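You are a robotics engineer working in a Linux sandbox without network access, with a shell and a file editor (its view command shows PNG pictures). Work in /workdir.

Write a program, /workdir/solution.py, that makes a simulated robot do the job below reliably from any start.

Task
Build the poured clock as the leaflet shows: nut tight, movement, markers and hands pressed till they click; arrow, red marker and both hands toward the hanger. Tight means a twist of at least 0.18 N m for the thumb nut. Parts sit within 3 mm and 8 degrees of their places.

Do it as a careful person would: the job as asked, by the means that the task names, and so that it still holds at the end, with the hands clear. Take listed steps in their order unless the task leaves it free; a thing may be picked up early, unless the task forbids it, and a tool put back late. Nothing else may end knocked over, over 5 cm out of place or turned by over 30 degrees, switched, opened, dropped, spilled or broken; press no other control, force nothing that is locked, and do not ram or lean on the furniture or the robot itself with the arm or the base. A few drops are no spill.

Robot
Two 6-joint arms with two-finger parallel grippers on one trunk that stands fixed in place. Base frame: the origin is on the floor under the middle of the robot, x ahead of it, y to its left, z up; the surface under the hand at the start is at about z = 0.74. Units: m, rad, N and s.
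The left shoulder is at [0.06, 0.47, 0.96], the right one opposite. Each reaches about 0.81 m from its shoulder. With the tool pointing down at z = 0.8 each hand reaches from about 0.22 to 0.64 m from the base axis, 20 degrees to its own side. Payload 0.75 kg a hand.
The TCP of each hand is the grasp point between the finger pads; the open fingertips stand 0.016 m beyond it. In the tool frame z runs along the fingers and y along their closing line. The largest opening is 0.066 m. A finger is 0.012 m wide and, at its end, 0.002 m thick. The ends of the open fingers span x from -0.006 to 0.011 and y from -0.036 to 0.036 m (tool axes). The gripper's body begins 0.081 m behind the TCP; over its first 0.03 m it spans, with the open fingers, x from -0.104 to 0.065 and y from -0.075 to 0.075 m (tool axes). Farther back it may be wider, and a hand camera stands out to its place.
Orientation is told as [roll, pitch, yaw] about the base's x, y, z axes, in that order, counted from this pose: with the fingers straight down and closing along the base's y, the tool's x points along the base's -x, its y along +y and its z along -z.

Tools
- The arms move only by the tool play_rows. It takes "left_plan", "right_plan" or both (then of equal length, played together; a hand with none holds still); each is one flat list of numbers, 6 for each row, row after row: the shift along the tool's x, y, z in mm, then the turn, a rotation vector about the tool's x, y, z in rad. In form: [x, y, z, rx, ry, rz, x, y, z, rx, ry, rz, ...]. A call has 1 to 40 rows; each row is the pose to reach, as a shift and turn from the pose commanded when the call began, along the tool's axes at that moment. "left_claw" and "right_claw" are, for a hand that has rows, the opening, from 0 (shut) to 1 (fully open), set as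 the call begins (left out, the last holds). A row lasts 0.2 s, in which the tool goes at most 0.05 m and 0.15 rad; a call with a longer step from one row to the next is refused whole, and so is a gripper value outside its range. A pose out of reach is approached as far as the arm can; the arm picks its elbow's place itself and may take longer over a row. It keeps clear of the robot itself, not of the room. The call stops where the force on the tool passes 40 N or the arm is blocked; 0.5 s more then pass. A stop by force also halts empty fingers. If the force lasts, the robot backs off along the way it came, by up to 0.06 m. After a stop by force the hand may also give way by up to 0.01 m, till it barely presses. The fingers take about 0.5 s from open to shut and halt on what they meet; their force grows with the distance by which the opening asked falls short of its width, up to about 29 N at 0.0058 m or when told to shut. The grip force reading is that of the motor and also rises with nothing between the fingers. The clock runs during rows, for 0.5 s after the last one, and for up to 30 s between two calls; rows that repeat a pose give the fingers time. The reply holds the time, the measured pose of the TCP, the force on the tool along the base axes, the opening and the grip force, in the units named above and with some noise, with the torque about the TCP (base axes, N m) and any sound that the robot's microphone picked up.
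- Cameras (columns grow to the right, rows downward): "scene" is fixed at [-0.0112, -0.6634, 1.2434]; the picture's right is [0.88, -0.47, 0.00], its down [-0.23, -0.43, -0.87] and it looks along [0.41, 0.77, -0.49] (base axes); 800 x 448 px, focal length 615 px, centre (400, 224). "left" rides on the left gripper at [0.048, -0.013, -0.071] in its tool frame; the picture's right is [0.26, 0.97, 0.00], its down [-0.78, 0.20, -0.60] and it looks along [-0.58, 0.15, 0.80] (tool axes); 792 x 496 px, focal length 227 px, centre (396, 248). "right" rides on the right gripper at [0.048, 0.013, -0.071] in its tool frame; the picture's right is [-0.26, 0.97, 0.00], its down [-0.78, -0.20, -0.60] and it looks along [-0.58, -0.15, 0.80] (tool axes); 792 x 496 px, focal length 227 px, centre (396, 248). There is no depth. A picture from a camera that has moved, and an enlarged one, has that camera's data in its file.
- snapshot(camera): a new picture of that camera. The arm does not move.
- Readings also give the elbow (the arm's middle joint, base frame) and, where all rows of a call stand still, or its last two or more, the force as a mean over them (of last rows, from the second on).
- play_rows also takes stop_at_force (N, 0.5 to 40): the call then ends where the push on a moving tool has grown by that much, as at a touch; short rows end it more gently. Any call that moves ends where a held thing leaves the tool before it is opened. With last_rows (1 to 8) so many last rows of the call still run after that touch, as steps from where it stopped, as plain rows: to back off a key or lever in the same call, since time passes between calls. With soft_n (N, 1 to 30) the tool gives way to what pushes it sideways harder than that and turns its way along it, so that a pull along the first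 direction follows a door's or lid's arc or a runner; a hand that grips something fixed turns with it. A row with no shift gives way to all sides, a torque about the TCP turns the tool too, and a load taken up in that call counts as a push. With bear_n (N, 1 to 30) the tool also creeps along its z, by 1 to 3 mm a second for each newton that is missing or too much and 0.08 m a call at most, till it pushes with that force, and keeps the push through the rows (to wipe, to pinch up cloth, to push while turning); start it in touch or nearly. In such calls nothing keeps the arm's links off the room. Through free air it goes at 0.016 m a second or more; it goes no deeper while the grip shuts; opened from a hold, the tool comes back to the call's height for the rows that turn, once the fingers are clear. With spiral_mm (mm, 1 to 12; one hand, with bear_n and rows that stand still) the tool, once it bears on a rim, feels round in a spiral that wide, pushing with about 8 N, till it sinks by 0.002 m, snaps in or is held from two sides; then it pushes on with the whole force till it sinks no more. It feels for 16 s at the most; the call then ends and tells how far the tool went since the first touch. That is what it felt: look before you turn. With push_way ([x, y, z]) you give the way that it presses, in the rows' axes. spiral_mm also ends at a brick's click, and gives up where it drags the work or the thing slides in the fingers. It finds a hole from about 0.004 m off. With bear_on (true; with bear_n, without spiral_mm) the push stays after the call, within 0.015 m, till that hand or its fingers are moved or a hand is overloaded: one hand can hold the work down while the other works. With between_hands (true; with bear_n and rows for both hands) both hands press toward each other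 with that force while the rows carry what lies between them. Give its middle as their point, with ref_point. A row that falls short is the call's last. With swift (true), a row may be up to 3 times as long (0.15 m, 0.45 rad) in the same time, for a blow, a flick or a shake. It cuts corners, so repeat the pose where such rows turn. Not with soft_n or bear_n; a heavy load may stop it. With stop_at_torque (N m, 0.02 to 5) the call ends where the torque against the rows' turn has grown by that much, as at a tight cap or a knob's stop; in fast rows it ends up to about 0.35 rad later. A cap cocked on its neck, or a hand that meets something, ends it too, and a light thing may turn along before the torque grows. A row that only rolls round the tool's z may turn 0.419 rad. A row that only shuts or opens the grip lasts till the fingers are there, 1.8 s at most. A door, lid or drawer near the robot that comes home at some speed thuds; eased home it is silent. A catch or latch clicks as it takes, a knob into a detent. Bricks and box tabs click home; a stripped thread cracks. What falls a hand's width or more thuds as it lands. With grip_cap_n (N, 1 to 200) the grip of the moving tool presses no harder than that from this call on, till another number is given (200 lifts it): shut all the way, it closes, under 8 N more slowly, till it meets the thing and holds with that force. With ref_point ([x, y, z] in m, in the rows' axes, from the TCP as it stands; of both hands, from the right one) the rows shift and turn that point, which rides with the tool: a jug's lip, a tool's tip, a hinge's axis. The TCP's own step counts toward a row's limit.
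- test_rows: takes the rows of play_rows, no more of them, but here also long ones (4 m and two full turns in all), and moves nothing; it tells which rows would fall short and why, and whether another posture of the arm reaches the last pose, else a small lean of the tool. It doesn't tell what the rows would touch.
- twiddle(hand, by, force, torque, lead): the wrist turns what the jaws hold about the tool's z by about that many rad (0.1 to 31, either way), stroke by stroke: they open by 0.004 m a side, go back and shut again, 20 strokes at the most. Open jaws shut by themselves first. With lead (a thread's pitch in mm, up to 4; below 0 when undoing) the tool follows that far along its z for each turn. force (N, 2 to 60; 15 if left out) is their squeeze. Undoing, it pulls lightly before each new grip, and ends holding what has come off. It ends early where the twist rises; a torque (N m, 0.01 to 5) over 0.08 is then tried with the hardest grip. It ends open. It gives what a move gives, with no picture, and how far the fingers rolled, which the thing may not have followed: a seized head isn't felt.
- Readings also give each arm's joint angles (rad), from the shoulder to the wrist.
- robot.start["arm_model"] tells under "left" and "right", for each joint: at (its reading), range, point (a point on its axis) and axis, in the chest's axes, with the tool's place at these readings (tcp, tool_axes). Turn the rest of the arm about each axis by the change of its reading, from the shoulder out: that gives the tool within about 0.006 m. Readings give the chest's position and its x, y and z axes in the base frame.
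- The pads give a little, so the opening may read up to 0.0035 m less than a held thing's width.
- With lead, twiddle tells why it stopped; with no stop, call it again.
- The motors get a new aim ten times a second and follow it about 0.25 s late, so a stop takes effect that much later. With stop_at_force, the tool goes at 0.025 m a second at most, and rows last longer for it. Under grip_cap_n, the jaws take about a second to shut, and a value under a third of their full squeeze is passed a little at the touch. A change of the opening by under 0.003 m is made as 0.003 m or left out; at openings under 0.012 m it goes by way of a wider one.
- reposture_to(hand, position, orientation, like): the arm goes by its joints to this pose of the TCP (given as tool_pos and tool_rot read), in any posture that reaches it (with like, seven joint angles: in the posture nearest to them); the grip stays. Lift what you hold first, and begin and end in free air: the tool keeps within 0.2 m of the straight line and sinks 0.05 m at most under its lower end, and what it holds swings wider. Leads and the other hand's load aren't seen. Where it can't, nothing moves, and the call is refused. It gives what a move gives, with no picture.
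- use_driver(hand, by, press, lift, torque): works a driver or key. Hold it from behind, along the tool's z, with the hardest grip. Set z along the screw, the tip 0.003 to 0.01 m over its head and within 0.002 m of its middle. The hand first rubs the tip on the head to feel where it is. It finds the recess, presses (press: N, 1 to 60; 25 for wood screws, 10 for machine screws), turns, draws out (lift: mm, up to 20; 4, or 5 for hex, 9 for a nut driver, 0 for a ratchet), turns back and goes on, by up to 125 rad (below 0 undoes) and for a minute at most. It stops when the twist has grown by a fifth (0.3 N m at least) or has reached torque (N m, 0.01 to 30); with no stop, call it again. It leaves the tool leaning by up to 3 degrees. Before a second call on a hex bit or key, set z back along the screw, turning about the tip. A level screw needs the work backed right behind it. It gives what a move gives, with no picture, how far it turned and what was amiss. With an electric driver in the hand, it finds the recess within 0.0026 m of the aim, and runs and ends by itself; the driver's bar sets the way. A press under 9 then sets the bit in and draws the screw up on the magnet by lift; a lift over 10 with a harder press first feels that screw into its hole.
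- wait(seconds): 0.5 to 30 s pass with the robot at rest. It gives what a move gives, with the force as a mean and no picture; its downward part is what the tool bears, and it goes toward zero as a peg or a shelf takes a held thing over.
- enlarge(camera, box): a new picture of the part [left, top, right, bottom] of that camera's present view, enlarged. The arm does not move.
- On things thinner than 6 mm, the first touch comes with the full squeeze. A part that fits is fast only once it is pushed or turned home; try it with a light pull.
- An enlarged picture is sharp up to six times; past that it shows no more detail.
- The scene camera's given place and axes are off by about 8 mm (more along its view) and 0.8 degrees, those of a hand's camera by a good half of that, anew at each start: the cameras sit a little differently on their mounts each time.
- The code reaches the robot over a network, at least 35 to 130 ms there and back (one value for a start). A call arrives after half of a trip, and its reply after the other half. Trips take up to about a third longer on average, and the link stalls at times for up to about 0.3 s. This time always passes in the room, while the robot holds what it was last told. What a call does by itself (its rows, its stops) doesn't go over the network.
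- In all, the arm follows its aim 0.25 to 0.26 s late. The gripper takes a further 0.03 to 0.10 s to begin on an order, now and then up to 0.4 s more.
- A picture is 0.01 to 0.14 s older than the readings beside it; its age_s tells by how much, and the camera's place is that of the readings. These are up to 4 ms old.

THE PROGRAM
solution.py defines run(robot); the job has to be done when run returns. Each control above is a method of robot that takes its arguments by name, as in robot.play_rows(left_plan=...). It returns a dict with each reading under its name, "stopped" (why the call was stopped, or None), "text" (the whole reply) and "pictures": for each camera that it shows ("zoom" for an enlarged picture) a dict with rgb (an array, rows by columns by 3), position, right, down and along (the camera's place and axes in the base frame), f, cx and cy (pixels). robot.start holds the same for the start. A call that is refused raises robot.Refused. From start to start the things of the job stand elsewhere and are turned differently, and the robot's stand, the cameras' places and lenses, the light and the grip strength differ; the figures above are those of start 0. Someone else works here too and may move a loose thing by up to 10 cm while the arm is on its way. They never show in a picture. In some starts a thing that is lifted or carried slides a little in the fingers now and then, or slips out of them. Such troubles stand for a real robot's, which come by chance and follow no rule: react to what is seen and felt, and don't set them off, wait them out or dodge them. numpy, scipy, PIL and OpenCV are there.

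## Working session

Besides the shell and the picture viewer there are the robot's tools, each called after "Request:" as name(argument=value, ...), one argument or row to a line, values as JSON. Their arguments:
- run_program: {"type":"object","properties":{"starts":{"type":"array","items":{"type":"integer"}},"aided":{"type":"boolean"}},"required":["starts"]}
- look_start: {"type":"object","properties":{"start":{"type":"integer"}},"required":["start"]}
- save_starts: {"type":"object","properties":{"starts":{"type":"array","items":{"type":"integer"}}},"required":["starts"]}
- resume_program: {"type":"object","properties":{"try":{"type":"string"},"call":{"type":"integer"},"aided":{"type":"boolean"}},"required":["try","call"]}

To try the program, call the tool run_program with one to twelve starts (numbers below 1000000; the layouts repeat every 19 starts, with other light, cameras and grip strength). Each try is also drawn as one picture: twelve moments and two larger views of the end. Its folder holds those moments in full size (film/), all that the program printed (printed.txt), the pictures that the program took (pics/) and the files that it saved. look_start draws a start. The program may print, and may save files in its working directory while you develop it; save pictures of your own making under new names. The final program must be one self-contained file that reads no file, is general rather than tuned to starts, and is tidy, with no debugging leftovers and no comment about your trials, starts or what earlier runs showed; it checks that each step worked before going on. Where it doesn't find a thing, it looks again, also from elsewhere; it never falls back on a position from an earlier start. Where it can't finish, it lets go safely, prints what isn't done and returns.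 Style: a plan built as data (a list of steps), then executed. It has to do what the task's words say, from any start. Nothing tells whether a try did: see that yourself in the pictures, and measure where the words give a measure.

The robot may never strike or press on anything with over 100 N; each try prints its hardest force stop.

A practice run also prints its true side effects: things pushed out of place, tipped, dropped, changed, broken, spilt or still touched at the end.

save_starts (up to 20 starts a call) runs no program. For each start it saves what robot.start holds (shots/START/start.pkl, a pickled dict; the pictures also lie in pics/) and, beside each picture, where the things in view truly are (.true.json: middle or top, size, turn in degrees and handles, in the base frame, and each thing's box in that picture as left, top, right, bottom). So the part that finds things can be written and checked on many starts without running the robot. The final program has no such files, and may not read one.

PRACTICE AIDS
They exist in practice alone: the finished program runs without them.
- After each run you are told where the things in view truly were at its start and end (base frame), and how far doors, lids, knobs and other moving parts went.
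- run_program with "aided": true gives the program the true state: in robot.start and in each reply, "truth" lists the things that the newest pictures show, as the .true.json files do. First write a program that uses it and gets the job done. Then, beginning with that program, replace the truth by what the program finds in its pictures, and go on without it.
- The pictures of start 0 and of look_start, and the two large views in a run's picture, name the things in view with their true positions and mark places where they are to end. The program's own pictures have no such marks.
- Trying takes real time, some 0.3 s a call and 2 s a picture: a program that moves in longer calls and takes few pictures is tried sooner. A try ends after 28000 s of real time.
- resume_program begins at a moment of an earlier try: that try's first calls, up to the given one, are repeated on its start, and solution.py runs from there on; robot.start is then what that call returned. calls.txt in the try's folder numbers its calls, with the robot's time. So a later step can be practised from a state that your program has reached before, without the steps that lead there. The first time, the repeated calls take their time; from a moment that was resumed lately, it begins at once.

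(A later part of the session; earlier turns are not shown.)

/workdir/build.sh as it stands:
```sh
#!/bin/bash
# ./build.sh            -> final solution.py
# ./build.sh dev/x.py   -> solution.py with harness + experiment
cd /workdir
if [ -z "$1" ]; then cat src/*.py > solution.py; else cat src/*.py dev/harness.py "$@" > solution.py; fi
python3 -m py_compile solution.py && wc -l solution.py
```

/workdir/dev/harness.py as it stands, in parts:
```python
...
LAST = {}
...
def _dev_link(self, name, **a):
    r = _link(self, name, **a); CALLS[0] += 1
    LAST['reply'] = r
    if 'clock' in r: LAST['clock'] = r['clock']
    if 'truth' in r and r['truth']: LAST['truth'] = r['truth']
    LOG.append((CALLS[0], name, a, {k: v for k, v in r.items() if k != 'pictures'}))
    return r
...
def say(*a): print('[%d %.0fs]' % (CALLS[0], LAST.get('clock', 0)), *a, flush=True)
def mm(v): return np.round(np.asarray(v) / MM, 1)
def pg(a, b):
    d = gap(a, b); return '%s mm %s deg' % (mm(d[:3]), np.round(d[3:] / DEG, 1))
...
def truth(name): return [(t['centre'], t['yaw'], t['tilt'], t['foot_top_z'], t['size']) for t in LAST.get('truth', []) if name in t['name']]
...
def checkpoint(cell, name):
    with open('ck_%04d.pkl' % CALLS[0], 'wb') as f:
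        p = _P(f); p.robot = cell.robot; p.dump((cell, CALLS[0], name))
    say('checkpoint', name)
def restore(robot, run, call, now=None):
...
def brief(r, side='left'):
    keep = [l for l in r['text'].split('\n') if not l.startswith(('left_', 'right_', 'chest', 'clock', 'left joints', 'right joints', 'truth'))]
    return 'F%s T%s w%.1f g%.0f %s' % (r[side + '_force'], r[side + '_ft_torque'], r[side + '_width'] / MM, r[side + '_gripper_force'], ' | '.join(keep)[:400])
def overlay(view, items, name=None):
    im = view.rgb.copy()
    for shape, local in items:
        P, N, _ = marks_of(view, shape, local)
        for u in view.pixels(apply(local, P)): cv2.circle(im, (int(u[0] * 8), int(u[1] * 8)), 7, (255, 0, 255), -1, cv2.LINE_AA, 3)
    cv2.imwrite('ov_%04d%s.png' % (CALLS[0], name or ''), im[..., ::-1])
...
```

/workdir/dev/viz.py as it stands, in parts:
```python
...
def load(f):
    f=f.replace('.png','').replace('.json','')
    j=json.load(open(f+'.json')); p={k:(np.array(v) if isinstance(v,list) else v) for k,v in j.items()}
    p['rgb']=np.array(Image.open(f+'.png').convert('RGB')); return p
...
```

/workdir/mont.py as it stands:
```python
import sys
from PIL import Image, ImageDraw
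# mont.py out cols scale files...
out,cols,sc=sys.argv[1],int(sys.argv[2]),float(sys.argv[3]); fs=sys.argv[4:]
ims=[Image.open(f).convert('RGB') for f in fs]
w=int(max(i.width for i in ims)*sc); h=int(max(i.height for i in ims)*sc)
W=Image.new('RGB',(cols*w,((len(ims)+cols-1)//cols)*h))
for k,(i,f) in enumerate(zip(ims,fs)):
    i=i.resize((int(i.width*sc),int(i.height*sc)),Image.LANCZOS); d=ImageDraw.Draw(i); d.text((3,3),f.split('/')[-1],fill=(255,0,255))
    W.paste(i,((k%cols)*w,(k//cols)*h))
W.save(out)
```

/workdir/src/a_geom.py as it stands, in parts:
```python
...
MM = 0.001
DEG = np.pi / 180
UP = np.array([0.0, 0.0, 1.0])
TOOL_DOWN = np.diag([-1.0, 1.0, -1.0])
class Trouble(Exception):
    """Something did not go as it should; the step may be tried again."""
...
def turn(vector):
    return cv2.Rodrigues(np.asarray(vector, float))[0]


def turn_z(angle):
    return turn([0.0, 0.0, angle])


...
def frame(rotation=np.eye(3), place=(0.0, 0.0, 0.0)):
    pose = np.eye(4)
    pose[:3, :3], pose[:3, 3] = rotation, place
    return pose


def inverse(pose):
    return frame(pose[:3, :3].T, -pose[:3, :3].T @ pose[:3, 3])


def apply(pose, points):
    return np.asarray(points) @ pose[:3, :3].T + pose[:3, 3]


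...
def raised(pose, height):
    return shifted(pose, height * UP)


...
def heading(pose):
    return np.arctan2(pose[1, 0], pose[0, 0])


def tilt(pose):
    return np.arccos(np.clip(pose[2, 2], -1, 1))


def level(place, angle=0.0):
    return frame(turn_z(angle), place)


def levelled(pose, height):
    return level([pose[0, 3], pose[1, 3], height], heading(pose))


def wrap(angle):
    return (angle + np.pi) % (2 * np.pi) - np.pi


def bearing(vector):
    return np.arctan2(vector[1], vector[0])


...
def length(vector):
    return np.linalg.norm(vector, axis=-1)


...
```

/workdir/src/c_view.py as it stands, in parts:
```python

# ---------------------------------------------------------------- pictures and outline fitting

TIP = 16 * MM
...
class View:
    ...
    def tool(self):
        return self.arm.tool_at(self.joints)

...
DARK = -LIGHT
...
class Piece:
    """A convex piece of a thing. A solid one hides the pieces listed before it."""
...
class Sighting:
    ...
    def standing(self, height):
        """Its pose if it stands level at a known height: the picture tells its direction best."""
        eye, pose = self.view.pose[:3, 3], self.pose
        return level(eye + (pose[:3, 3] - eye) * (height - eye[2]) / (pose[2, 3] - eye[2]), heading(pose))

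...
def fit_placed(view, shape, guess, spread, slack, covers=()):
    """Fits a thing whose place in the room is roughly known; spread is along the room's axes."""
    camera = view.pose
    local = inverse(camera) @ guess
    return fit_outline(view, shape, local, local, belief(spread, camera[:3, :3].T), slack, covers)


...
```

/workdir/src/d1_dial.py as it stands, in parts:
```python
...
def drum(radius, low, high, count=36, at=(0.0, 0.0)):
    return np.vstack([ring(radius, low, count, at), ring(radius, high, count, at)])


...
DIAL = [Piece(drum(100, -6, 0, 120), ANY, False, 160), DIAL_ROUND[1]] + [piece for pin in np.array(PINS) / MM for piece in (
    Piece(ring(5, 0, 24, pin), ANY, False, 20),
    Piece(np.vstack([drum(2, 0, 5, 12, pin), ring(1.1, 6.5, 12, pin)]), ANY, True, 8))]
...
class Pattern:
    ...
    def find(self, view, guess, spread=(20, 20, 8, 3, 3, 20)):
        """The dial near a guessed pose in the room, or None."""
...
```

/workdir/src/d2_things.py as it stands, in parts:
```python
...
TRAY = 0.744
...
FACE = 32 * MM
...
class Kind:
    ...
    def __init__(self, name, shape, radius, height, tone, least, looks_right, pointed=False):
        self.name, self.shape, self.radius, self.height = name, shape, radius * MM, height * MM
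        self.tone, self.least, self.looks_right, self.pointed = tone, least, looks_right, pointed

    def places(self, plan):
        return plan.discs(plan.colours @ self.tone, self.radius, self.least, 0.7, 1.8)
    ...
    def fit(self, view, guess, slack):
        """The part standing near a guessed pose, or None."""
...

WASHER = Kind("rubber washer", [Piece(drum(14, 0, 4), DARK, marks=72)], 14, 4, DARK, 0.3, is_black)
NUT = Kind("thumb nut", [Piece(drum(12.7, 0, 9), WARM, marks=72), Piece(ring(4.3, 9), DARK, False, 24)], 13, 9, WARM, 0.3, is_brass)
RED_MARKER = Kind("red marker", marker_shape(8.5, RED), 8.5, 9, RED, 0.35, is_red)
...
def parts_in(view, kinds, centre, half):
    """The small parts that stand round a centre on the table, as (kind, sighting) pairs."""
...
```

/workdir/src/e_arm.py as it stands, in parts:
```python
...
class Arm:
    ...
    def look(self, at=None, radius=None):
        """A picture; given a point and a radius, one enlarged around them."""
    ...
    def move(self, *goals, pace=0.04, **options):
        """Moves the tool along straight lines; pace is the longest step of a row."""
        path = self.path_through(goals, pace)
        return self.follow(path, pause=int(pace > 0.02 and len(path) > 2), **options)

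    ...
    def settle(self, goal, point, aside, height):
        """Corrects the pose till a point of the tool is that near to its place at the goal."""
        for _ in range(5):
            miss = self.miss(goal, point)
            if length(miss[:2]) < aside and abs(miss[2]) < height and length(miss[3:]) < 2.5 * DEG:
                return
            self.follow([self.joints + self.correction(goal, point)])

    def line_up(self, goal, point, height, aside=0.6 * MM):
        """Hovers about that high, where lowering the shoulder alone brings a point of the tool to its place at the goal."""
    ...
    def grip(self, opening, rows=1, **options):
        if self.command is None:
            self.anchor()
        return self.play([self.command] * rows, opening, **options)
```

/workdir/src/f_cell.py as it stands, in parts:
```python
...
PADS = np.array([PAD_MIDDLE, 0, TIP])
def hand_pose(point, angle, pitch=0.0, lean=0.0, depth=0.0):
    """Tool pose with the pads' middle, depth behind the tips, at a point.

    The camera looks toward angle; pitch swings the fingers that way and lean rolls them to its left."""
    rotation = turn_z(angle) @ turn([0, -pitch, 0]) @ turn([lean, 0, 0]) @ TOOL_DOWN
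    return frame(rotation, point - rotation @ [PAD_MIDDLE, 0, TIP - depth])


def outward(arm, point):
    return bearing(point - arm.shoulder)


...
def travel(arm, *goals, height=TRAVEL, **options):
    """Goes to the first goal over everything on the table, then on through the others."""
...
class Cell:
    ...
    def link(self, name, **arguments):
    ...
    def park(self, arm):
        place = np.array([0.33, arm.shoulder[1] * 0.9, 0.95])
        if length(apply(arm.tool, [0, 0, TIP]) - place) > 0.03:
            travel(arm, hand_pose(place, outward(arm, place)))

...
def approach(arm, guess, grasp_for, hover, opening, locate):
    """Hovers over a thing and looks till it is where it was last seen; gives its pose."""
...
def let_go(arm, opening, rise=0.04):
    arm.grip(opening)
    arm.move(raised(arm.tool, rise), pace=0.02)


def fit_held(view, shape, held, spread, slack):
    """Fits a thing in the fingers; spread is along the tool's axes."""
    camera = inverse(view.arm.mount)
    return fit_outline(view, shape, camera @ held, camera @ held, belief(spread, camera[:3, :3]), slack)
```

View /workdir/pics/m.png

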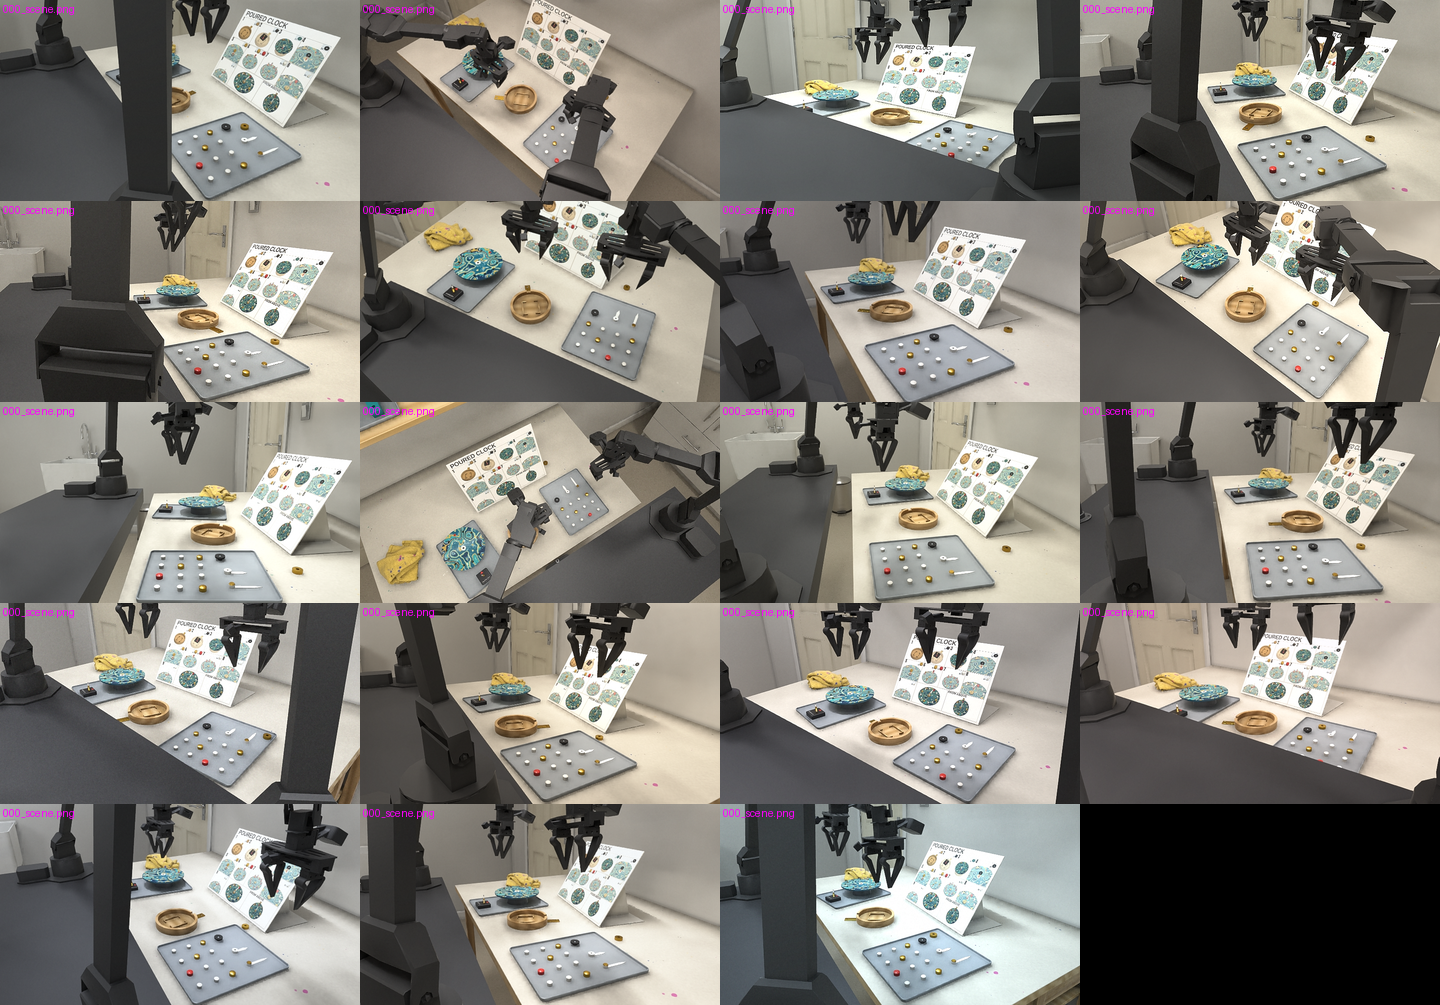

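```bash
cd /workdir && cat > src/h_parts.py <<'EOF'

# ---------------------------------------------------------------- handling the small parts

class Hold:
    """How an arm takes a part from one place to another: the fingers' pitch and their angles at both ends."""

    def __init__(self, arm, kind, pitch, first, last, cost):
        self.arm, self.kind, self.pitch, self.first, self.last, self.cost = arm, kind, pitch, first, last, cost
        self.held = None

    def grasp(self, pose, angle):
        return hand_pose(pose[:3, 3] + (self.kind.grip + 3 * MM * np.sin(self.pitch)) * UP, angle, self.pitch)

    def tool_for(self, place):
        """The tool's pose with the part, as it sits in the fingers, upright at a place."""
        if not self.kind.pointed:
            place = level(place[:3, 3], self.last + heading(self.grasp(np.eye(4), 0) @ self.held))
        return place @ inverse(self.held)


def strain(arm, point, angle, pitch):
    """How awkward it is for the arm to work at a point with the fingers so."""
    wrist = point - (0.2 + TIP) * (turn_z(angle) @ turn([0, -pitch, 0]) @ -UP) - arm.shoulder
    reach = max(length(wrist), length(wrist + 0.08 * UP))
    if reach > 0.588 or abs(wrap(angle)) > 110 * DEG:
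        return np.inf
    return max(reach - 0.555, 0) / 0.02 + (wrap(angle - bearing(wrist)) / 1.5) ** 2 * (0.3 + 2 * np.sin(pitch))


def plan_hold(arms, kind, start, end, view=None):
    """The easiest way to take a part from one pose to another; view is the best way to look at the end."""
    holds = []
    angles = np.arange(-110, 111, 10) * DEG
    for arm in arms:
        for pitch in np.arange(0, 41, 4) * DEG:
            def cost_at_end(angle):
                blind = 0.0 if view is None else max(abs(wrap(angle - view)) - 75 * DEG, 0) / (35 * DEG)
                return strain(arm, end[:3, 3], angle, pitch) + blind ** 2
            if kind.pointed:
                twist = min(np.arange(-40, 41, 5) * DEG, key=lambda a: a * a + cost_at_end(heading(end) + a)
                            + strain(arm, start[:3, 3], heading(start) + a, pitch))
                first, last = heading(start) + twist, heading(end) + twist
            else:
                last = min(angles, key=cost_at_end)
                first = min(angles, key=lambda a: strain(arm, start[:3, 3], a, pitch) + 0.3 * abs(a - last))
            cost = strain(arm, start[:3, 3], first, pitch) + cost_at_end(last) + (pitch / (22 * DEG)) ** 2
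            holds.append(Hold(arm, kind, pitch, first, last, cost))
    return min(holds, key=lambda hold: hold.cost)


def pick(cell, hold, guess):
    arm, kind = hold.arm, hold.kind

    def locate(guess):
        view = arm.look(guess[:3, 3], 0.04)
        seen = kind.fit(view, guess, 4 * MM)
        if not seen:
            near = [seen for _, seen in parts_in(view, [kind], guess[:3, 3], 0.03)]
            if not near:
                raise Trouble(f"the {kind.name} is no longer where it was")
            seen = near[0]
        say('  located', pg(guess, seen.pose), round(seen.quality, 2)); overlay(view, [(kind.shape, seen.local)])
        return seen.standing(guess[2, 3]) if not kind.pointed else seen.standing(guess[2, 3])

    def grasp_for(pose):
        return hold.grasp(pose, hold.first + kind.pointed * wrap(heading(pose) - heading(guess)))

    opening = 2 * kind.radius + 14 * MM
    pose = approach(arm, guess, grasp_for, 0.022, opening, locate)
    grasp = grasp_for(pose)
    arm.move(raised(grasp, 1 * MM), pace=0.012)
    arm.settle(grasp, PADS, 1.5 * MM, 1.0 * MM)
    say('  at grasp', pg(grasp, arm.tool))
    arm.grip(0, grip_cap_n=kind.squeeze)
    say('  gripped', brief(LAST['reply'], arm.side), pg(grasp, arm.tool))
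    if not -3.5 * MM < arm.opening - 2 * kind.radius < 1.5 * MM:
        let_go(arm, opening)
        raise Trouble(f"the fingers missed the {kind.name}")
    hold.held = inverse(arm.tool) @ pose
    hold.held[1, 3] = 0


def sight(cell, hold):
    """One picture tells where the dial is and how the part sits in the fingers."""
    arm = hold.arm
    view = arm.look(apply(arm.tool @ hold.held, [0, 0, 0]) - 0.015 * arm.tool[:3, 0] * -1, 0.055)
    seen = fit_held(view, hold.kind.shape, hold.held, [2, 1, 1.5, 1, 1, 4], 2 * MM)
    dial = cell.pattern.find(view, cell.dial, (5, 5, 3, 1, 1, 3))
    say('  sight: held', pg(hold.held, seen.in_hand), round(seen.quality, 2), seen.count, '| dial', dial and (pg(cell.dial, dial.pose), dial.count))
    overlay(view, [(hold.kind.shape, seen.local)] + ([(DIAL, dial.local)] if dial else []))
    if seen.quality < 0.5:
        raise Trouble(f"the {hold.kind.name} is not in the fingers")
    if not dial:
        raise Trouble("the dial is not to be seen")
    hold.held, cell.dial = seen.in_hand, dial.pose
EOF
python3 - <<'EOF'
p='/workdir/src/d2_things.py'; s=open(p).read()
s=s.replace('''        self.tone, self.least, self.looks_right, self.pointed = tone, least, looks_right, pointed
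''','''        self.tone, self.least, self.looks_right, self.pointed = tone, least, looks_right, pointed
        self.grip, self.squeeze = (3 * MM, 200) if height > 5 else (0.5 * MM, 8)
''')
s=s.replace('''[Piece(drum(14, 0, 4), DARK, marks=72)]''','''[Piece(drum(14, 0, 4), DARK, marks=72)]''')
open(p,'w').write(s)
EOF
cat > dev/x9.py <<'EOF'
def report(cell, hold, place, what=''):
    arm = hold.arm; p = arm.tool @ hold.held
    say(what, 'part rel place', mm(p[:3, 3] - place[:3, 3]), 'tilt %.1f' % (tilt(p) / DEG), brief(LAST['reply'], arm.side))
def experiment(robot):
    cell = restore(robot, '017_start0', 118); arm = cell.right
    get = lambda k: next(p for kk, p in cell.parts if kk is k)
    w = levelled(get(WASHER), 0.752)
    hold = plan_hold([arm], WASHER, w, cell.dial); say(hold.pitch / DEG, hold.first / DEG, hold.last / DEG, hold.cost)
    pick(cell, hold, w); say(truth('washer'))
    travel(arm, hold.tool_for(raised(cell.dial, 0.040))); sight(cell, hold); say(truth('washer'), truth('dial'))
    cell.hold = hold
    point = hold.held[:3, 3]
    goal = hold.tool_for(raised(cell.dial, 0.029)); arm.line_up(goal, point, 4 * MM); report(cell, hold, cell.dial, 'lined')
    checkpoint(cell, 'washer over')
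    for h in (24, 16, 9, 3):
        arm.move(hold.tool_for(raised(cell.dial, h * MM)), pace=0.004, free=False); report(cell, hold, cell.dial, h)
    sight(cell, hold); report(cell, hold, cell.dial)
    arm.grip(0.042); arm.move(raised(arm.tool, 0.04)); arm.look(cell.dial[:3, 3], 0.04); say(truth('washer'), truth('dial'))
    n = levelled(get(NUT), TRAY)
    hold = plan_hold([arm], NUT, n, cell.dial); say(hold.pitch / DEG, hold.first / DEG, hold.last / DEG, hold.cost)
    pick(cell, hold, n); say(truth('nut'))
    travel(arm, hold.tool_for(raised(cell.dial, 0.040))); sight(cell, hold); say(truth('nut'), truth('dial'))
    cell.hold = hold
    point = hold.held[:3, 3]
    goal = hold.tool_for(raised(cell.dial, 0.029)); arm.line_up(goal, point, 4 * MM); report(cell, hold, cell.dial, 'lined')
    checkpoint(cell, 'nut over')
    for h in (24, 16, 9, 5):
        arm.move(hold.tool_for(raised(cell.dial, h * MM)), pace=0.004, free=False); report(cell, hold, cell.dial, h)
    sight(cell, hold); report(cell, hold, cell.dial)
    arm.grip(0.042); arm.move(raised(arm.tool, 0.04)); arm.look(cell.dial[:3, 3], 0.04); say(truth('nut'), truth('dial'))
    arm.grip(0.066); checkpoint(cell, 'nut on')
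EOF
./build.sh dev/x9.py
```

```text
1457 solution.py
```

Request:
resume_program(
  try="017_start0",
  call=118,
  aided=true,
)

```text
start 0: the program ran to its end; ended at 154 s after 17 calls; force stops 0; side effects: clock washer is still touched; picture: runs/018_start0/film.png
truly, at the start (base frame, m): clock case middle [0.391, 0.11, 0.753], turned -78.0 degrees; poured dial middle [0.447, 0.381, 0.792], turned -81.0 degrees; rubber washer middle [0.442, -0.126, 0.754], turned 89.0 degrees; clock movement middle [0.291, 0.356, 0.771], turned -81.0 degrees; thumb nut middle [0.496, -0.149, 0.748], turned -31.0 degrees; twelve marker middle [0.285, -0.224, 0.75], turned 89.0 degrees; hour marker middle [0.334, -0.277, 0.75], turned 89.0 degrees; hour marker middle [0.287, -0.12, 0.75], turned 89.0 degrees; quarter marker middle [0.336, -0.173, 0.75], turned 89.0 degrees; hour marker middle [0.385, -0.226, 0.75], turned 89.0 degrees; hour marker middle [0.284, -0.276, 0.75], turned 89.0 degrees; quarter marker middle [0.387, -0.122, 0.75], turned 89.0 degrees; hour marker middle [0.286, -0.172, 0.75], turned 89.0 degrees; hour marker middle [0.335, -0.225, 0.75], turned 89.0 degrees; quarter marker middle [0.384, -0.278, 0.75], turned 89.0 degrees; hour marker middle [0.337, -0.121, 0.75], turned 89.0 degrees
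truly, at the end (base frame, m): clock case middle [0.364, 0.075, 0.753], turned -65.0 degrees; poured dial middle [0.342, 0.065, 0.77], turned -65.0 degrees; rubber washer middle [0.343, 0.065, 0.781], turned 85.0 degrees; clock movement middle [0.338, 0.063, 0.775], turned -65.0 degrees; thumb nut middle [0.496, -0.149, 0.748], turned -31.0 degrees; twelve marker middle [0.285, -0.224, 0.75], turned 89.0 degrees; hour marker middle [0.334, -0.277, 0.75], turned 89.0 degrees; hour marker middle [0.287, -0.12, 0.75], turned 89.0 degrees; quarter marker middle [0.336, -0.173, 0.75], turned 89.0 degrees; hour marker middle [0.385, -0.226, 0.75], turned 89.0 degrees; hour marker middle [0.284, -0.276, 0.75], turned 89.0 degrees; quarter marker middle [0.387, -0.122, 0.75], turned 89.0 degrees; hour marker middle [0.286, -0.172, 0.75], turned 89.0 degrees; hour marker middle [0.335, -0.225, 0.75], turned 89.0 degrees; quarter marker middle [0.384, -0.278, 0.75], turned 89.0 degrees; hour marker middle [0.337, -0.121, 0.75], turned 89.0 degrees
[118 0s] 16.0 59.99999999999999 59.99999999999999 0.5848025589477852
[120 138s]   located [-0.2  0.1 -0.3] mm [0.1 0.  0.2] deg 1.0
[122 140s]   at grasp [ 0.1 -0.1 -0.7] mm [-0.4  0.   0.3] deg
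[123 142s]   gripped F[-2.6, -0.9, 2.0] T[-0.03, 0.09, -0.01] w26.1 g7  [-0.4 -0.8 -2.2] mm [-0.6  0.3 -0.1] deg
[123 142s] [([0.442, -0.126, 0.754], 88.0, 1, [0.752, 0.756], [0.028, 0.028, 0.004])]
[125 144s]   sight: held [-1.2  0.1  0.5] mm [ 0.4  0.1 -1. ] deg 0.92 44 | dial ('[-0.   0.4  0.1] mm [ 0. -0.  0.] deg', 235)
[125 144s] [([0.337, 0.069, 0.811], 85.0, 1, [0.809, 0.814], [0.028, 0.028, 0.004])] [([0.342, 0.064, 0.77], -65.0, 0, [0.761, 0.778], [0.2, 0.2, 0.017])]
[130 149s] lined part rel place [-0.5  2.  32. ] tilt 0.6 F[2.4, 5.0, -1.4] T[0.01, -0.02, -0.05] w25.5 g8 
[130 149s] checkpoint washer over
[131 150s] 24 part rel place [-1.3 -2.2 24. ] tilt 0.1 F[1.4, 2.4, 2.2] T[-0.11, 0.06, 0.04] w25.5 g8 
[132 151s] 16 part rel place [ 1.5 -0.4 20.4] tilt 0.3 F[-4.6, -9.6, 2.0] T[-0.11, 0.03, 0.13] w25.5 g8 
[133 152s] 9 part rel place [-0.4 -0.7 11. ] tilt 0.1 F[1.0, -0.1, 2.3] T[-0.13, -0.01, 0.02] w25.5 g8 
[134 153s] 3 part rel place [1.2 0.2 6.5] tilt 0.3 F[-4.8, -8.7, 2.1] T[-0.13, 0.08, 0.06] w25.5 g8 
[135 153s]   sight: held [-0.1 -0.   0.1] mm [ 0.1 -0.2 -0.5] deg 0.81 38 | dial ('[-0.1 -0.1 -0.2] mm [-0.1  0.1  0. ] deg', 154)
Traceback (most recent call last):
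  File "solution.py", line 1424, in run
    try: experiment(robot)
         ~~~~~~~~~~^^^^^^^
  File "solution.py", line 1443, in experiment
    sight(cell, hold); report(cell, hold, cell.dial)
                       ~~~~~~^^^^^^^^^^^^^^^^^^^^^^^
  File "solution.py", line 1429, in report
    say(what, 'part rel place', mm(p[:3, 3] - place[:3, 3]), 'tilt %.1f' % (tilt(p) / DEG), brief(LAST['reply'], arm.side))
                                                                                            ~~~~~^^^^^^^^^^^^^^^^^^^^^^^^^
  File "solution.py", line 1415, in brief
    return 'F%s T%s w%.1f g%.0f %s' % (r[side + '_force'], r[side + '_ft_torque'], r[side + '_width'] / MM, r[side + '_gripper_force'], ' | '.join(keep)[:400])
                                       ~^^^^^^^^^^^^^^^^^
KeyError: 'right_force'

[135 153s] end; real 34 s
```

```bash
cd /workdir && sed -i "s/    LAST\['reply'\] = r/    if 'left_force' in r or 'right_force' in r: LAST['reply'] = r/" dev/harness.py && python3 mont.py pics/m.png 2 0.9 runs/018_start0/ov_*.png && python3 - <<'EOF'
import pickle,numpy as np
L=pickle.load(open('/workdir/runs/018_start0/log.pkl','rb'))
for n,name,a,r in L:
    if name=='play_rows': print(n,len(a['right_plan'])//6,np.round(a['right_plan'][-6:],3),r['right_tool_pos'],r['right_joint angles'],r['clock'])
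EOF
```

```text
119 10 [ 1.85752e+02  1.08025e+02  1.47542e+02 -1.55000e-01  4.40000e-02
 -8.22000e-01] [0.4428, -0.1327, 0.7927] [0.668, 0.621, 0.0, 1.614, 0.229, 0.66, -0.515] 137.9
121 2 [ 2.395e+00 -7.270e+00  1.668e+01  8.000e-03 -1.200e-02  9.000e-03] [0.4448, -0.1302, 0.7753] [0.668, 0.663, 0.0, 1.611, 0.25, 0.614, -0.536] 139.0
122 1 [ 2.384e+00  1.889e+00  1.806e+00  1.000e-03  1.400e-02 -0.000e+00] [0.4444, -0.1324, 0.7723] [0.667, 0.668, 0.0, 1.611, 0.237, 0.618, -0.532] 139.7
123 1 [0. 0. 0. 0. 0. 0.] [0.4439, -0.133, 0.7708] [0.668, 0.67, 0.0, 1.611, 0.234, 0.62, -0.522] 141.7
124 11 [-1.17873e+02  1.92898e+02 -1.65430e+01 -2.60000e-02  2.40000e-02
 -1.80000e-02] [0.3371, 0.0617, 0.828] [1.073, 0.84, 0.0, 1.054, 0.058, 0.986, 0.003] 144.5
126 1 [-0.659 -8.964  0.437 -0.01  -0.019  0.012] [0.3438, 0.0574, 0.8221] [1.058, 0.841, 0.0, 1.073, 0.068, 0.958, -0.002] 145.6
127 1 [-3.466  4.082 -3.87  -0.005 -0.005 -0.01 ] [0.3421, 0.0577, 0.8218] [1.058, 0.841, 0.0, 1.075, 0.082, 0.96, -0.014] 146.3
128 1 [-4.888e+00  1.400e-01 -7.582e+00  3.000e-03 -1.800e-02 -1.000e-03] [0.343, 0.0572, 0.8219] [1.058, 0.841, 0.0, 1.075, 0.075, 0.96, -0.014] 147.1
129 1 [ 3.363e+00  1.052e+00  6.833e+00 -5.000e-03  1.200e-02  6.000e-03] [0.3436, 0.0582, 0.8225] [1.058, 0.841, 0.0, 1.075, 0.077, 0.955, -0.014] 147.8
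130 1 [ 1.202  0.322  0.041 -0.002  0.007 -0.   ] [0.3419, 0.059, 0.8226] [1.058, 0.841, 0.0, 1.075, 0.087, 0.956, -0.019] 148.6
131 3 [ 1.0009e+01  1.1600e-01  1.6885e+01  1.1000e-02  2.1000e-02 -2.0000e-03] [0.3412, 0.0548, 0.8145] [1.058, 0.841, 0.0, 1.101, 0.08, 0.934, -0.023] 149.8
132 3 [-5.472  0.2    3.214 -0.    -0.02  -0.   ] [0.3439, 0.0565, 0.8108] [1.058, 0.853, 0.0, 1.091, 0.072, 0.927, -0.017] 150.9
133 3 [ 9.6150e+00 -2.4300e-01  1.1709e+01 -2.0000e-03  2.0000e-02  5.0000e-03] [0.3422, 0.0562, 0.8015] [1.058, 0.867, 0.0, 1.098, 0.077, 0.911, -0.01] 152.1
134 3 [-6.241e+00 -2.537e+00  1.079e+00  3.000e-03 -2.000e-02 -6.000e-03] [0.3438, 0.0571, 0.797] [1.058, 0.878, 0.0, 1.091, 0.072, 0.904, -0.014] 153.4
```

View /workdir/pics/m.png

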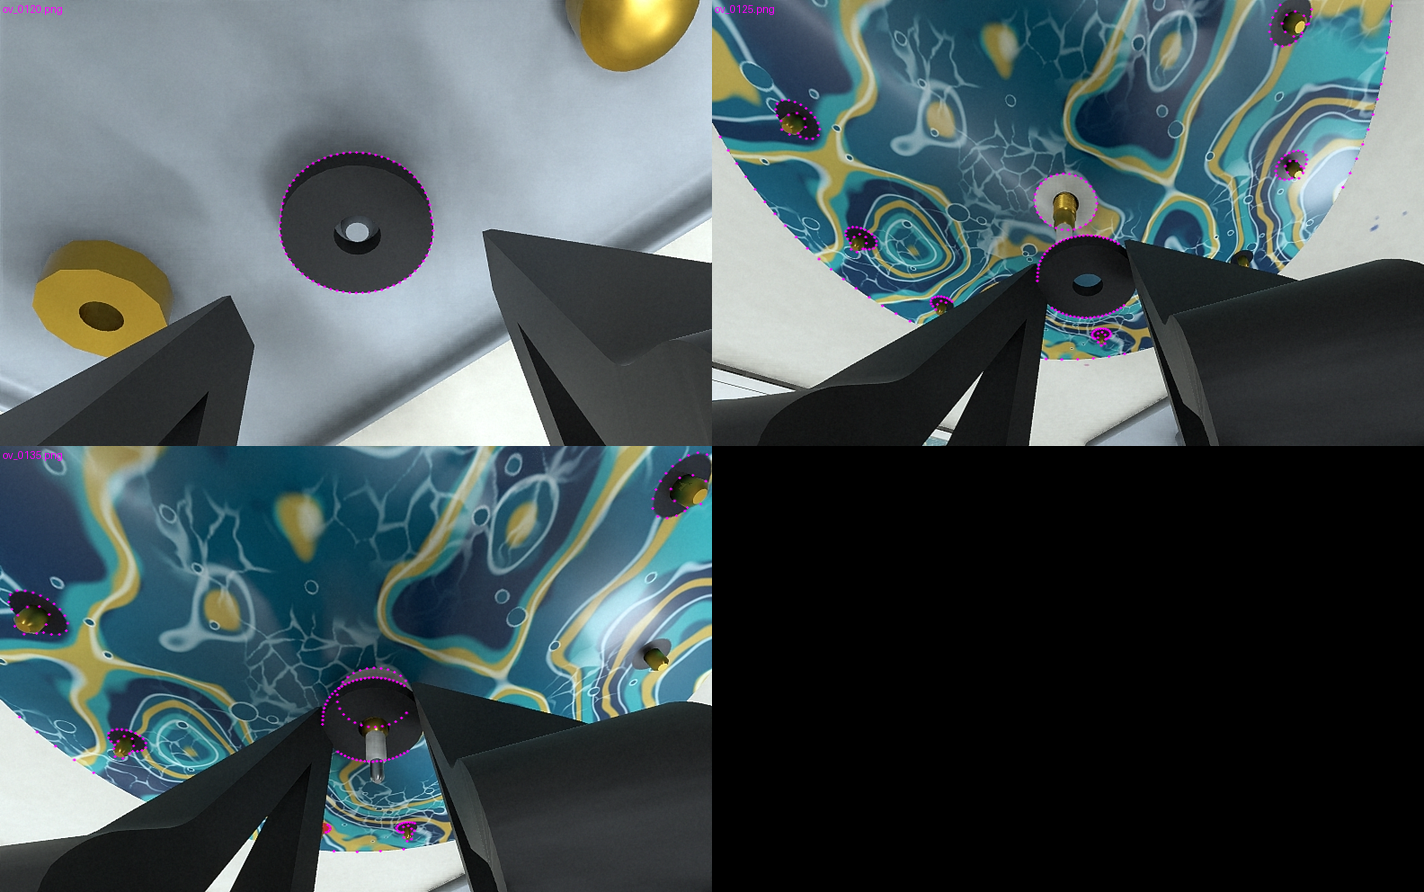

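```bash
cd /workdir && cat >> dev/harness.py <<'EOF'
def report(cell, hold, place, what=''):
    arm = hold.arm; p = arm.tool @ hold.held
    say(what, 'part rel place', mm(p[:3, 3] - place[:3, 3]), 'tilt %.1f' % (tilt(p) / DEG), brief(LAST['reply'], arm.side))
EOF
cat > dev/x9.py <<'EOF'
def experiment(robot):
    cell = restore(robot, '018_start0', 130); arm = cell.right; hold = cell.hold
    get = lambda k: next(p for kk, p in cell.parts if kk is k)
    arm.move(hold.tool_for(raised(cell.dial, 1.5 * MM)), pace=0.004, free=False); report(cell, hold, cell.dial)
    arm.grip(0.042); arm.move(raised(arm.tool, 0.04)); arm.look(cell.dial[:3, 3], 0.04); say(truth('washer'), truth('dial'))
    n = levelled(get(NUT), TRAY)
    hold = plan_hold([arm], NUT, n, cell.dial); say(hold.pitch / DEG, hold.first / DEG, hold.last / DEG, hold.cost)
    pick(cell, hold, n); say(truth('nut'))
    travel(arm, hold.tool_for(raised(cell.dial, 0.040))); sight(cell, hold); say(truth('nut'), truth('dial'))
    cell.hold = hold
    point = hold.held[:3, 3]
    goal = hold.tool_for(raised(cell.dial, 0.029)); arm.line_up(goal, point, 4 * MM, 1.0 * MM); report(cell, hold, cell.dial, 'lined')
    checkpoint(cell, 'nut over')
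    arm.move(hold.tool_for(raised(cell.dial, 4 * MM)), pace=0.004, free=False); report(cell, hold, cell.dial)
    sight(cell, hold); report(cell, hold, cell.dial)
    arm.grip(0.042); arm.move(raised(arm.tool, 0.04)); arm.look(cell.dial[:3, 3], 0.04); say(truth('nut'), truth('dial'))
    arm.grip(0.066); checkpoint(cell, 'nut on')
EOF
./build.sh dev/x9.py
```

```text
1446 solution.py
```

Request:
resume_program(
  try="018_start0",
  call=130,
  aided=true,
)

```text
start 0: the program ran to its end; ended at 169 s after 19 calls; force stops 0; side effects: none; picture: runs/019_start0/film.png
truly, at the start (base frame, m): clock case middle [0.391, 0.11, 0.753], turned -78.0 degrees; poured dial middle [0.447, 0.381, 0.792], turned -81.0 degrees; rubber washer middle [0.442, -0.126, 0.754], turned 89.0 degrees; clock movement middle [0.291, 0.356, 0.771], turned -81.0 degrees; thumb nut middle [0.496, -0.149, 0.748], turned -31.0 degrees; twelve marker middle [0.285, -0.224, 0.75], turned 89.0 degrees; hour marker middle [0.334, -0.277, 0.75], turned 89.0 degrees; hour marker middle [0.287, -0.12, 0.75], turned 89.0 degrees; quarter marker middle [0.336, -0.173, 0.75], turned 89.0 degrees; hour marker middle [0.385, -0.226, 0.75], turned 89.0 degrees; hour marker middle [0.284, -0.276, 0.75], turned 89.0 degrees; quarter marker middle [0.387, -0.122, 0.75], turned 89.0 degrees; hour marker middle [0.286, -0.172, 0.75], turned 89.0 degrees; hour marker middle [0.335, -0.225, 0.75], turned 89.0 degrees; quarter marker middle [0.384, -0.278, 0.75], turned 89.0 degrees; hour marker middle [0.337, -0.121, 0.75], turned 89.0 degrees
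truly, at the end (base frame, m): clock case middle [0.364, 0.074, 0.753], turned -65.0 degrees; poured dial middle [0.342, 0.064, 0.77], turned -65.0 degrees; rubber washer middle [0.343, 0.064, 0.774], turned 85.0 degrees; clock movement middle [0.338, 0.062, 0.775], turned -65.0 degrees; thumb nut middle [0.342, 0.064, 0.788], turned -15.0 degrees; twelve marker middle [0.285, -0.224, 0.75], turned 89.0 degrees; hour marker middle [0.334, -0.277, 0.75], turned 89.0 degrees; hour marker middle [0.287, -0.12, 0.75], turned 89.0 degrees; quarter marker middle [0.336, -0.173, 0.75], turned 89.0 degrees; hour marker middle [0.385, -0.226, 0.75], turned 89.0 degrees; hour marker middle [0.284, -0.276, 0.75], turned 89.0 degrees; quarter marker middle [0.387, -0.122, 0.75], turned 89.0 degrees; hour marker middle [0.286, -0.172, 0.75], turned 89.0 degrees; hour marker middle [0.335, -0.225, 0.75], turned 89.0 degrees; quarter marker middle [0.384, -0.278, 0.75], turned 89.0 degrees; hour marker middle [0.337, -0.121, 0.75], turned 89.0 degrees
[131 151s]  part rel place [ 0.5 -0.9  3.3] tilt 0.2 F[-1.1, -2.9, 3.8] T[-0.02, 0.06, 0.04] w25.5 g8 
[134 153s] [([0.343, 0.064, 0.774], 85.0, 0, [0.772, 0.776], [0.028, 0.028, 0.004])] [([0.342, 0.064, 0.77], -65.0, 0, [0.761, 0.778], [0.2, 0.2, 0.017]), ([0.403, 0.374, 0.764], -81.0, 0, [0.74, 0.789], [0.22, 0.31, 0.049])]
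[134 153s] 16.0 50.0 59.99999999999999 0.5620425607145321
[136 156s]   located [ 0.   0.6 -0.4] mm [0.2 0.3 3. ] deg 0.8
[139 158s]   at grasp [ 0.2 -0.9 -0.3] mm [-1.2  0.2 -0.1] deg
[140 159s]   gripped F[1.3, 1.8, 4.8] T[-0.14, 0.15, 0.0] w24.6 g29  [ 0.3 -0.8 -0.5] mm [-1.2  0.   0.3] deg
[140 159s] [([0.497, -0.149, 0.748], -30.0, 0, [0.744, 0.753], [0.026, 0.026, 0.009]), ([0.48, -0.266, 0.749], -91.0, 0, [0.744, 0.754], [0.014, 0.075, 0.01])]
[142 162s]   sight: held [-0.3  0.2  0.6] mm [-0.3  0.1  0.5] deg 0.83 60 | dial ('[-0.1 -0.5 -0.2] mm [-0.   0.1 -0.1] deg', 231)
[142 162s] [([0.341, 0.067, 0.816], -20.0, 0, [0.811, 0.821], [0.026, 0.026, 0.009]), ([0.48, -0.266, 0.749], -91.0, 0, [0.744, 0.754], [0.014, 0.075, 0.01])] [([0.342, 0.064, 0.77], -65.0, 0, [0.761, 0.778], [0.2, 0.2, 0.017]), ([0.403, 0.374, 0.764], -81.0, 0, [0.74, 0.789], [0.22, 0.31, 0.049])]
[143 164s] lined part rel place [-0.1  0.5 32.2] tilt 0.9 F[-5.0, -10.3, 1.0] T[0.02, 0.08, 0.01] w24.6 g29 
[143 164s] checkpoint nut over
[144 166s]  part rel place [ 0.6 -0.2 11.5] tilt 0.1 F[-0.5, -2.1, 11.6] T[-0.21, 0.04, -0.05] w24.1 g29 
[145 166s]   sight: held [ 0.   0.1 -0.2] mm [-0.1 -0.2  0.8] deg 0.8 56 | dial ('[ 0.  -0.4  0.1] mm [-0.  -0.1 -0.1] deg', 162)
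[145 166s]  part rel place [ 0.5  0.1 11.6] tilt 0.5 F[-0.5, -2.1, 11.6] T[-0.21, 0.04, -0.05] w24.1 g29 
[148 168s] [([0.342, 0.064, 0.788], -15.0, 0, [0.784, 0.793], [0.026, 0.026, 0.009]), ([0.48, -0.266, 0.749], -91.0, 0, [0.744, 0.754], [0.014, 0.075, 0.01])] [([0.342, 0.064, 0.77], -65.0, 0, [0.761, 0.778], [0.2, 0.2, 0.017]), ([0.403, 0.374, 0.764], -81.0, 0, [0.74, 0.789], [0.22, 0.31, 0.049])]
[149 169s] checkpoint nut on
[149 169s] end; real 45 s
```

```bash
cd /workdir && ls runs/019_start0/pics; python3 mont.py pics/m.png 2 0.9 runs/019_start0/ov_0136.png runs/019_start0/ov_0142.png runs/019_start0/ov_0145.png $(ls runs/019_start0/pics/*zoom.png | tail -1)
```

```text
165_zoom.json
165_zoom.png
167_zoom.json
167_zoom.png
174_zoom.json
174_zoom.png
177_zoom.json
177_zoom.png
181_zoom.json
181_zoom.png
```

View /workdir/pics/m.png

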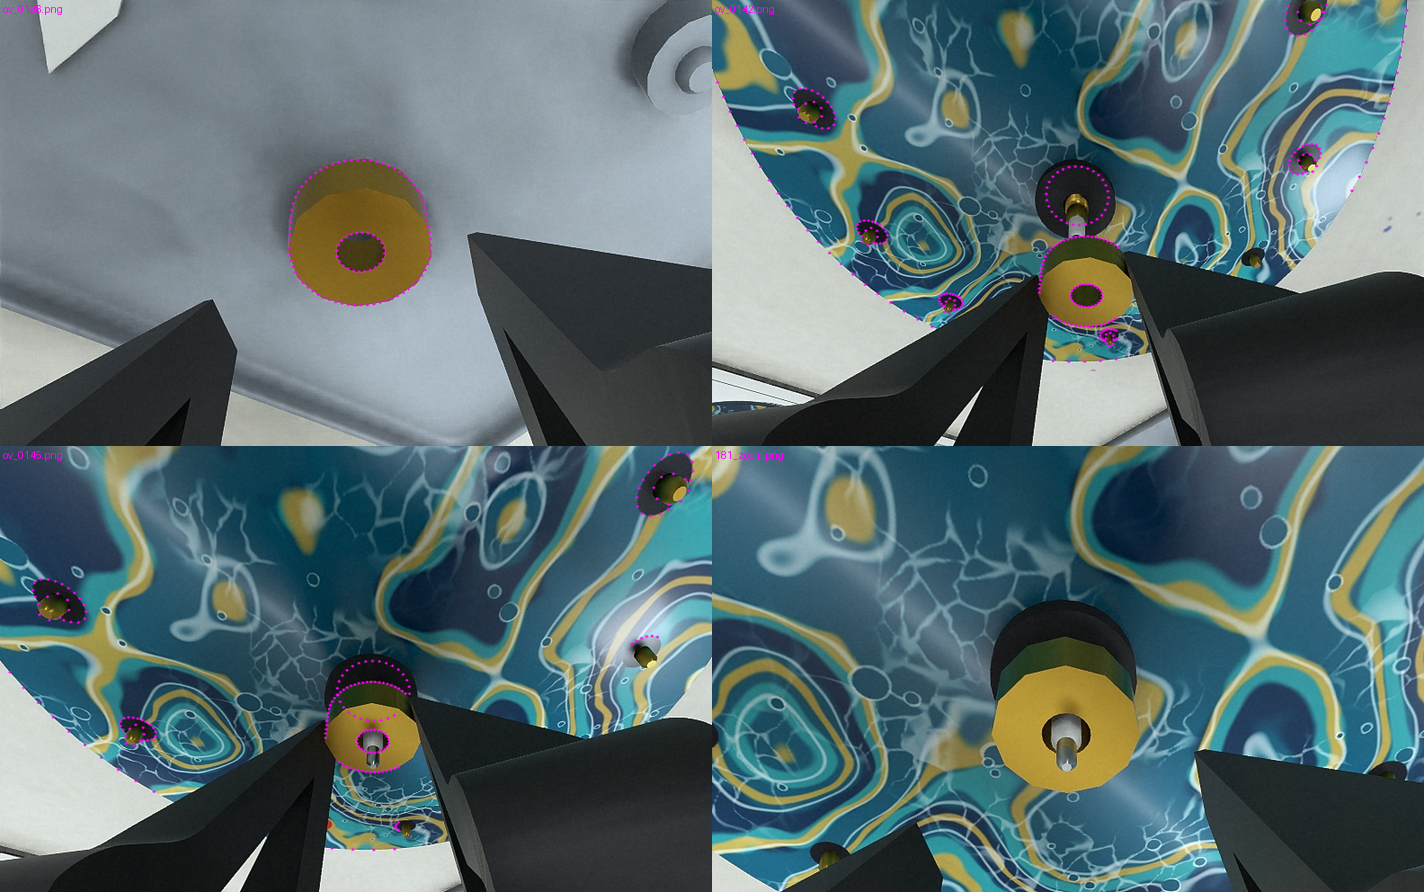

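```bash
cd /workdir && sed -i 's/\[Piece(drum(12.7, 0, 9), WARM, marks=72), Piece(ring(4.3, 9), DARK, False, 24)\]/[Piece(drum(12.7, 0, 9), ANY, marks=60), Piece(ring(12.7, 9), WARM, marks=60), Piece(ring(4.3, 9), ANY, False, 24)]/' src/d2_things.py && cat > dev/x10.py <<'EOF'
def experiment(robot):
    cell = restore(robot, '019_start0', 149); arm = cell.left
    cell.dial_right = cell.dial; cell.dial = raised(cell.case, FACE)
    cell.park(cell.right)
    mid = cell.dial[:3, 3]
    def over(h): return frame(turn_z(outward(arm, mid)) @ TOOL_DOWN, cell.dial[:3, 3] + (h + TIP) * UP)
    def look():
        v = arm.look(cell.dial[:3, 3], 0.055); d = cell.pattern.find(v, cell.dial, (8, 8, 4, 1, 1, 30)); say('dial', pg(cell.dial, d.pose), d.count); cell.dial = d.pose
        n = fit_placed(v, NUT.shape, raised(cell.dial, 8 * MM), [.5, .5, 5, 1, 1, 1], 3 * MM); say('nut', pg(cell.dial, n.pose), n.quality, truth('thumb'), truth('poured'))
        overlay(v, [(NUT.shape, n.local)])
    travel(arm, over(0.04), opening=0.036); look()
    arm.move(over(0.015), pace=0.012); arm.settle(over(0.014), [0, 0, TIP], 0.8 * MM, 1 * MM); say(pg(over(0.014), arm.tool))
    checkpoint(cell, 'at nut')
    for k in range(3):
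        r = cell.link('twiddle', hand='left', by=15, lead=1.25, torque=0.3); say(brief(r)); print(r['text']); print({k: v for k, v in r.items() if k not in ('text', 'truth', 'pictures')})
        say(pg(over(0), arm.tool)); look()
EOF
./build.sh dev/x10.py
```

```text
1445 solution.py
```

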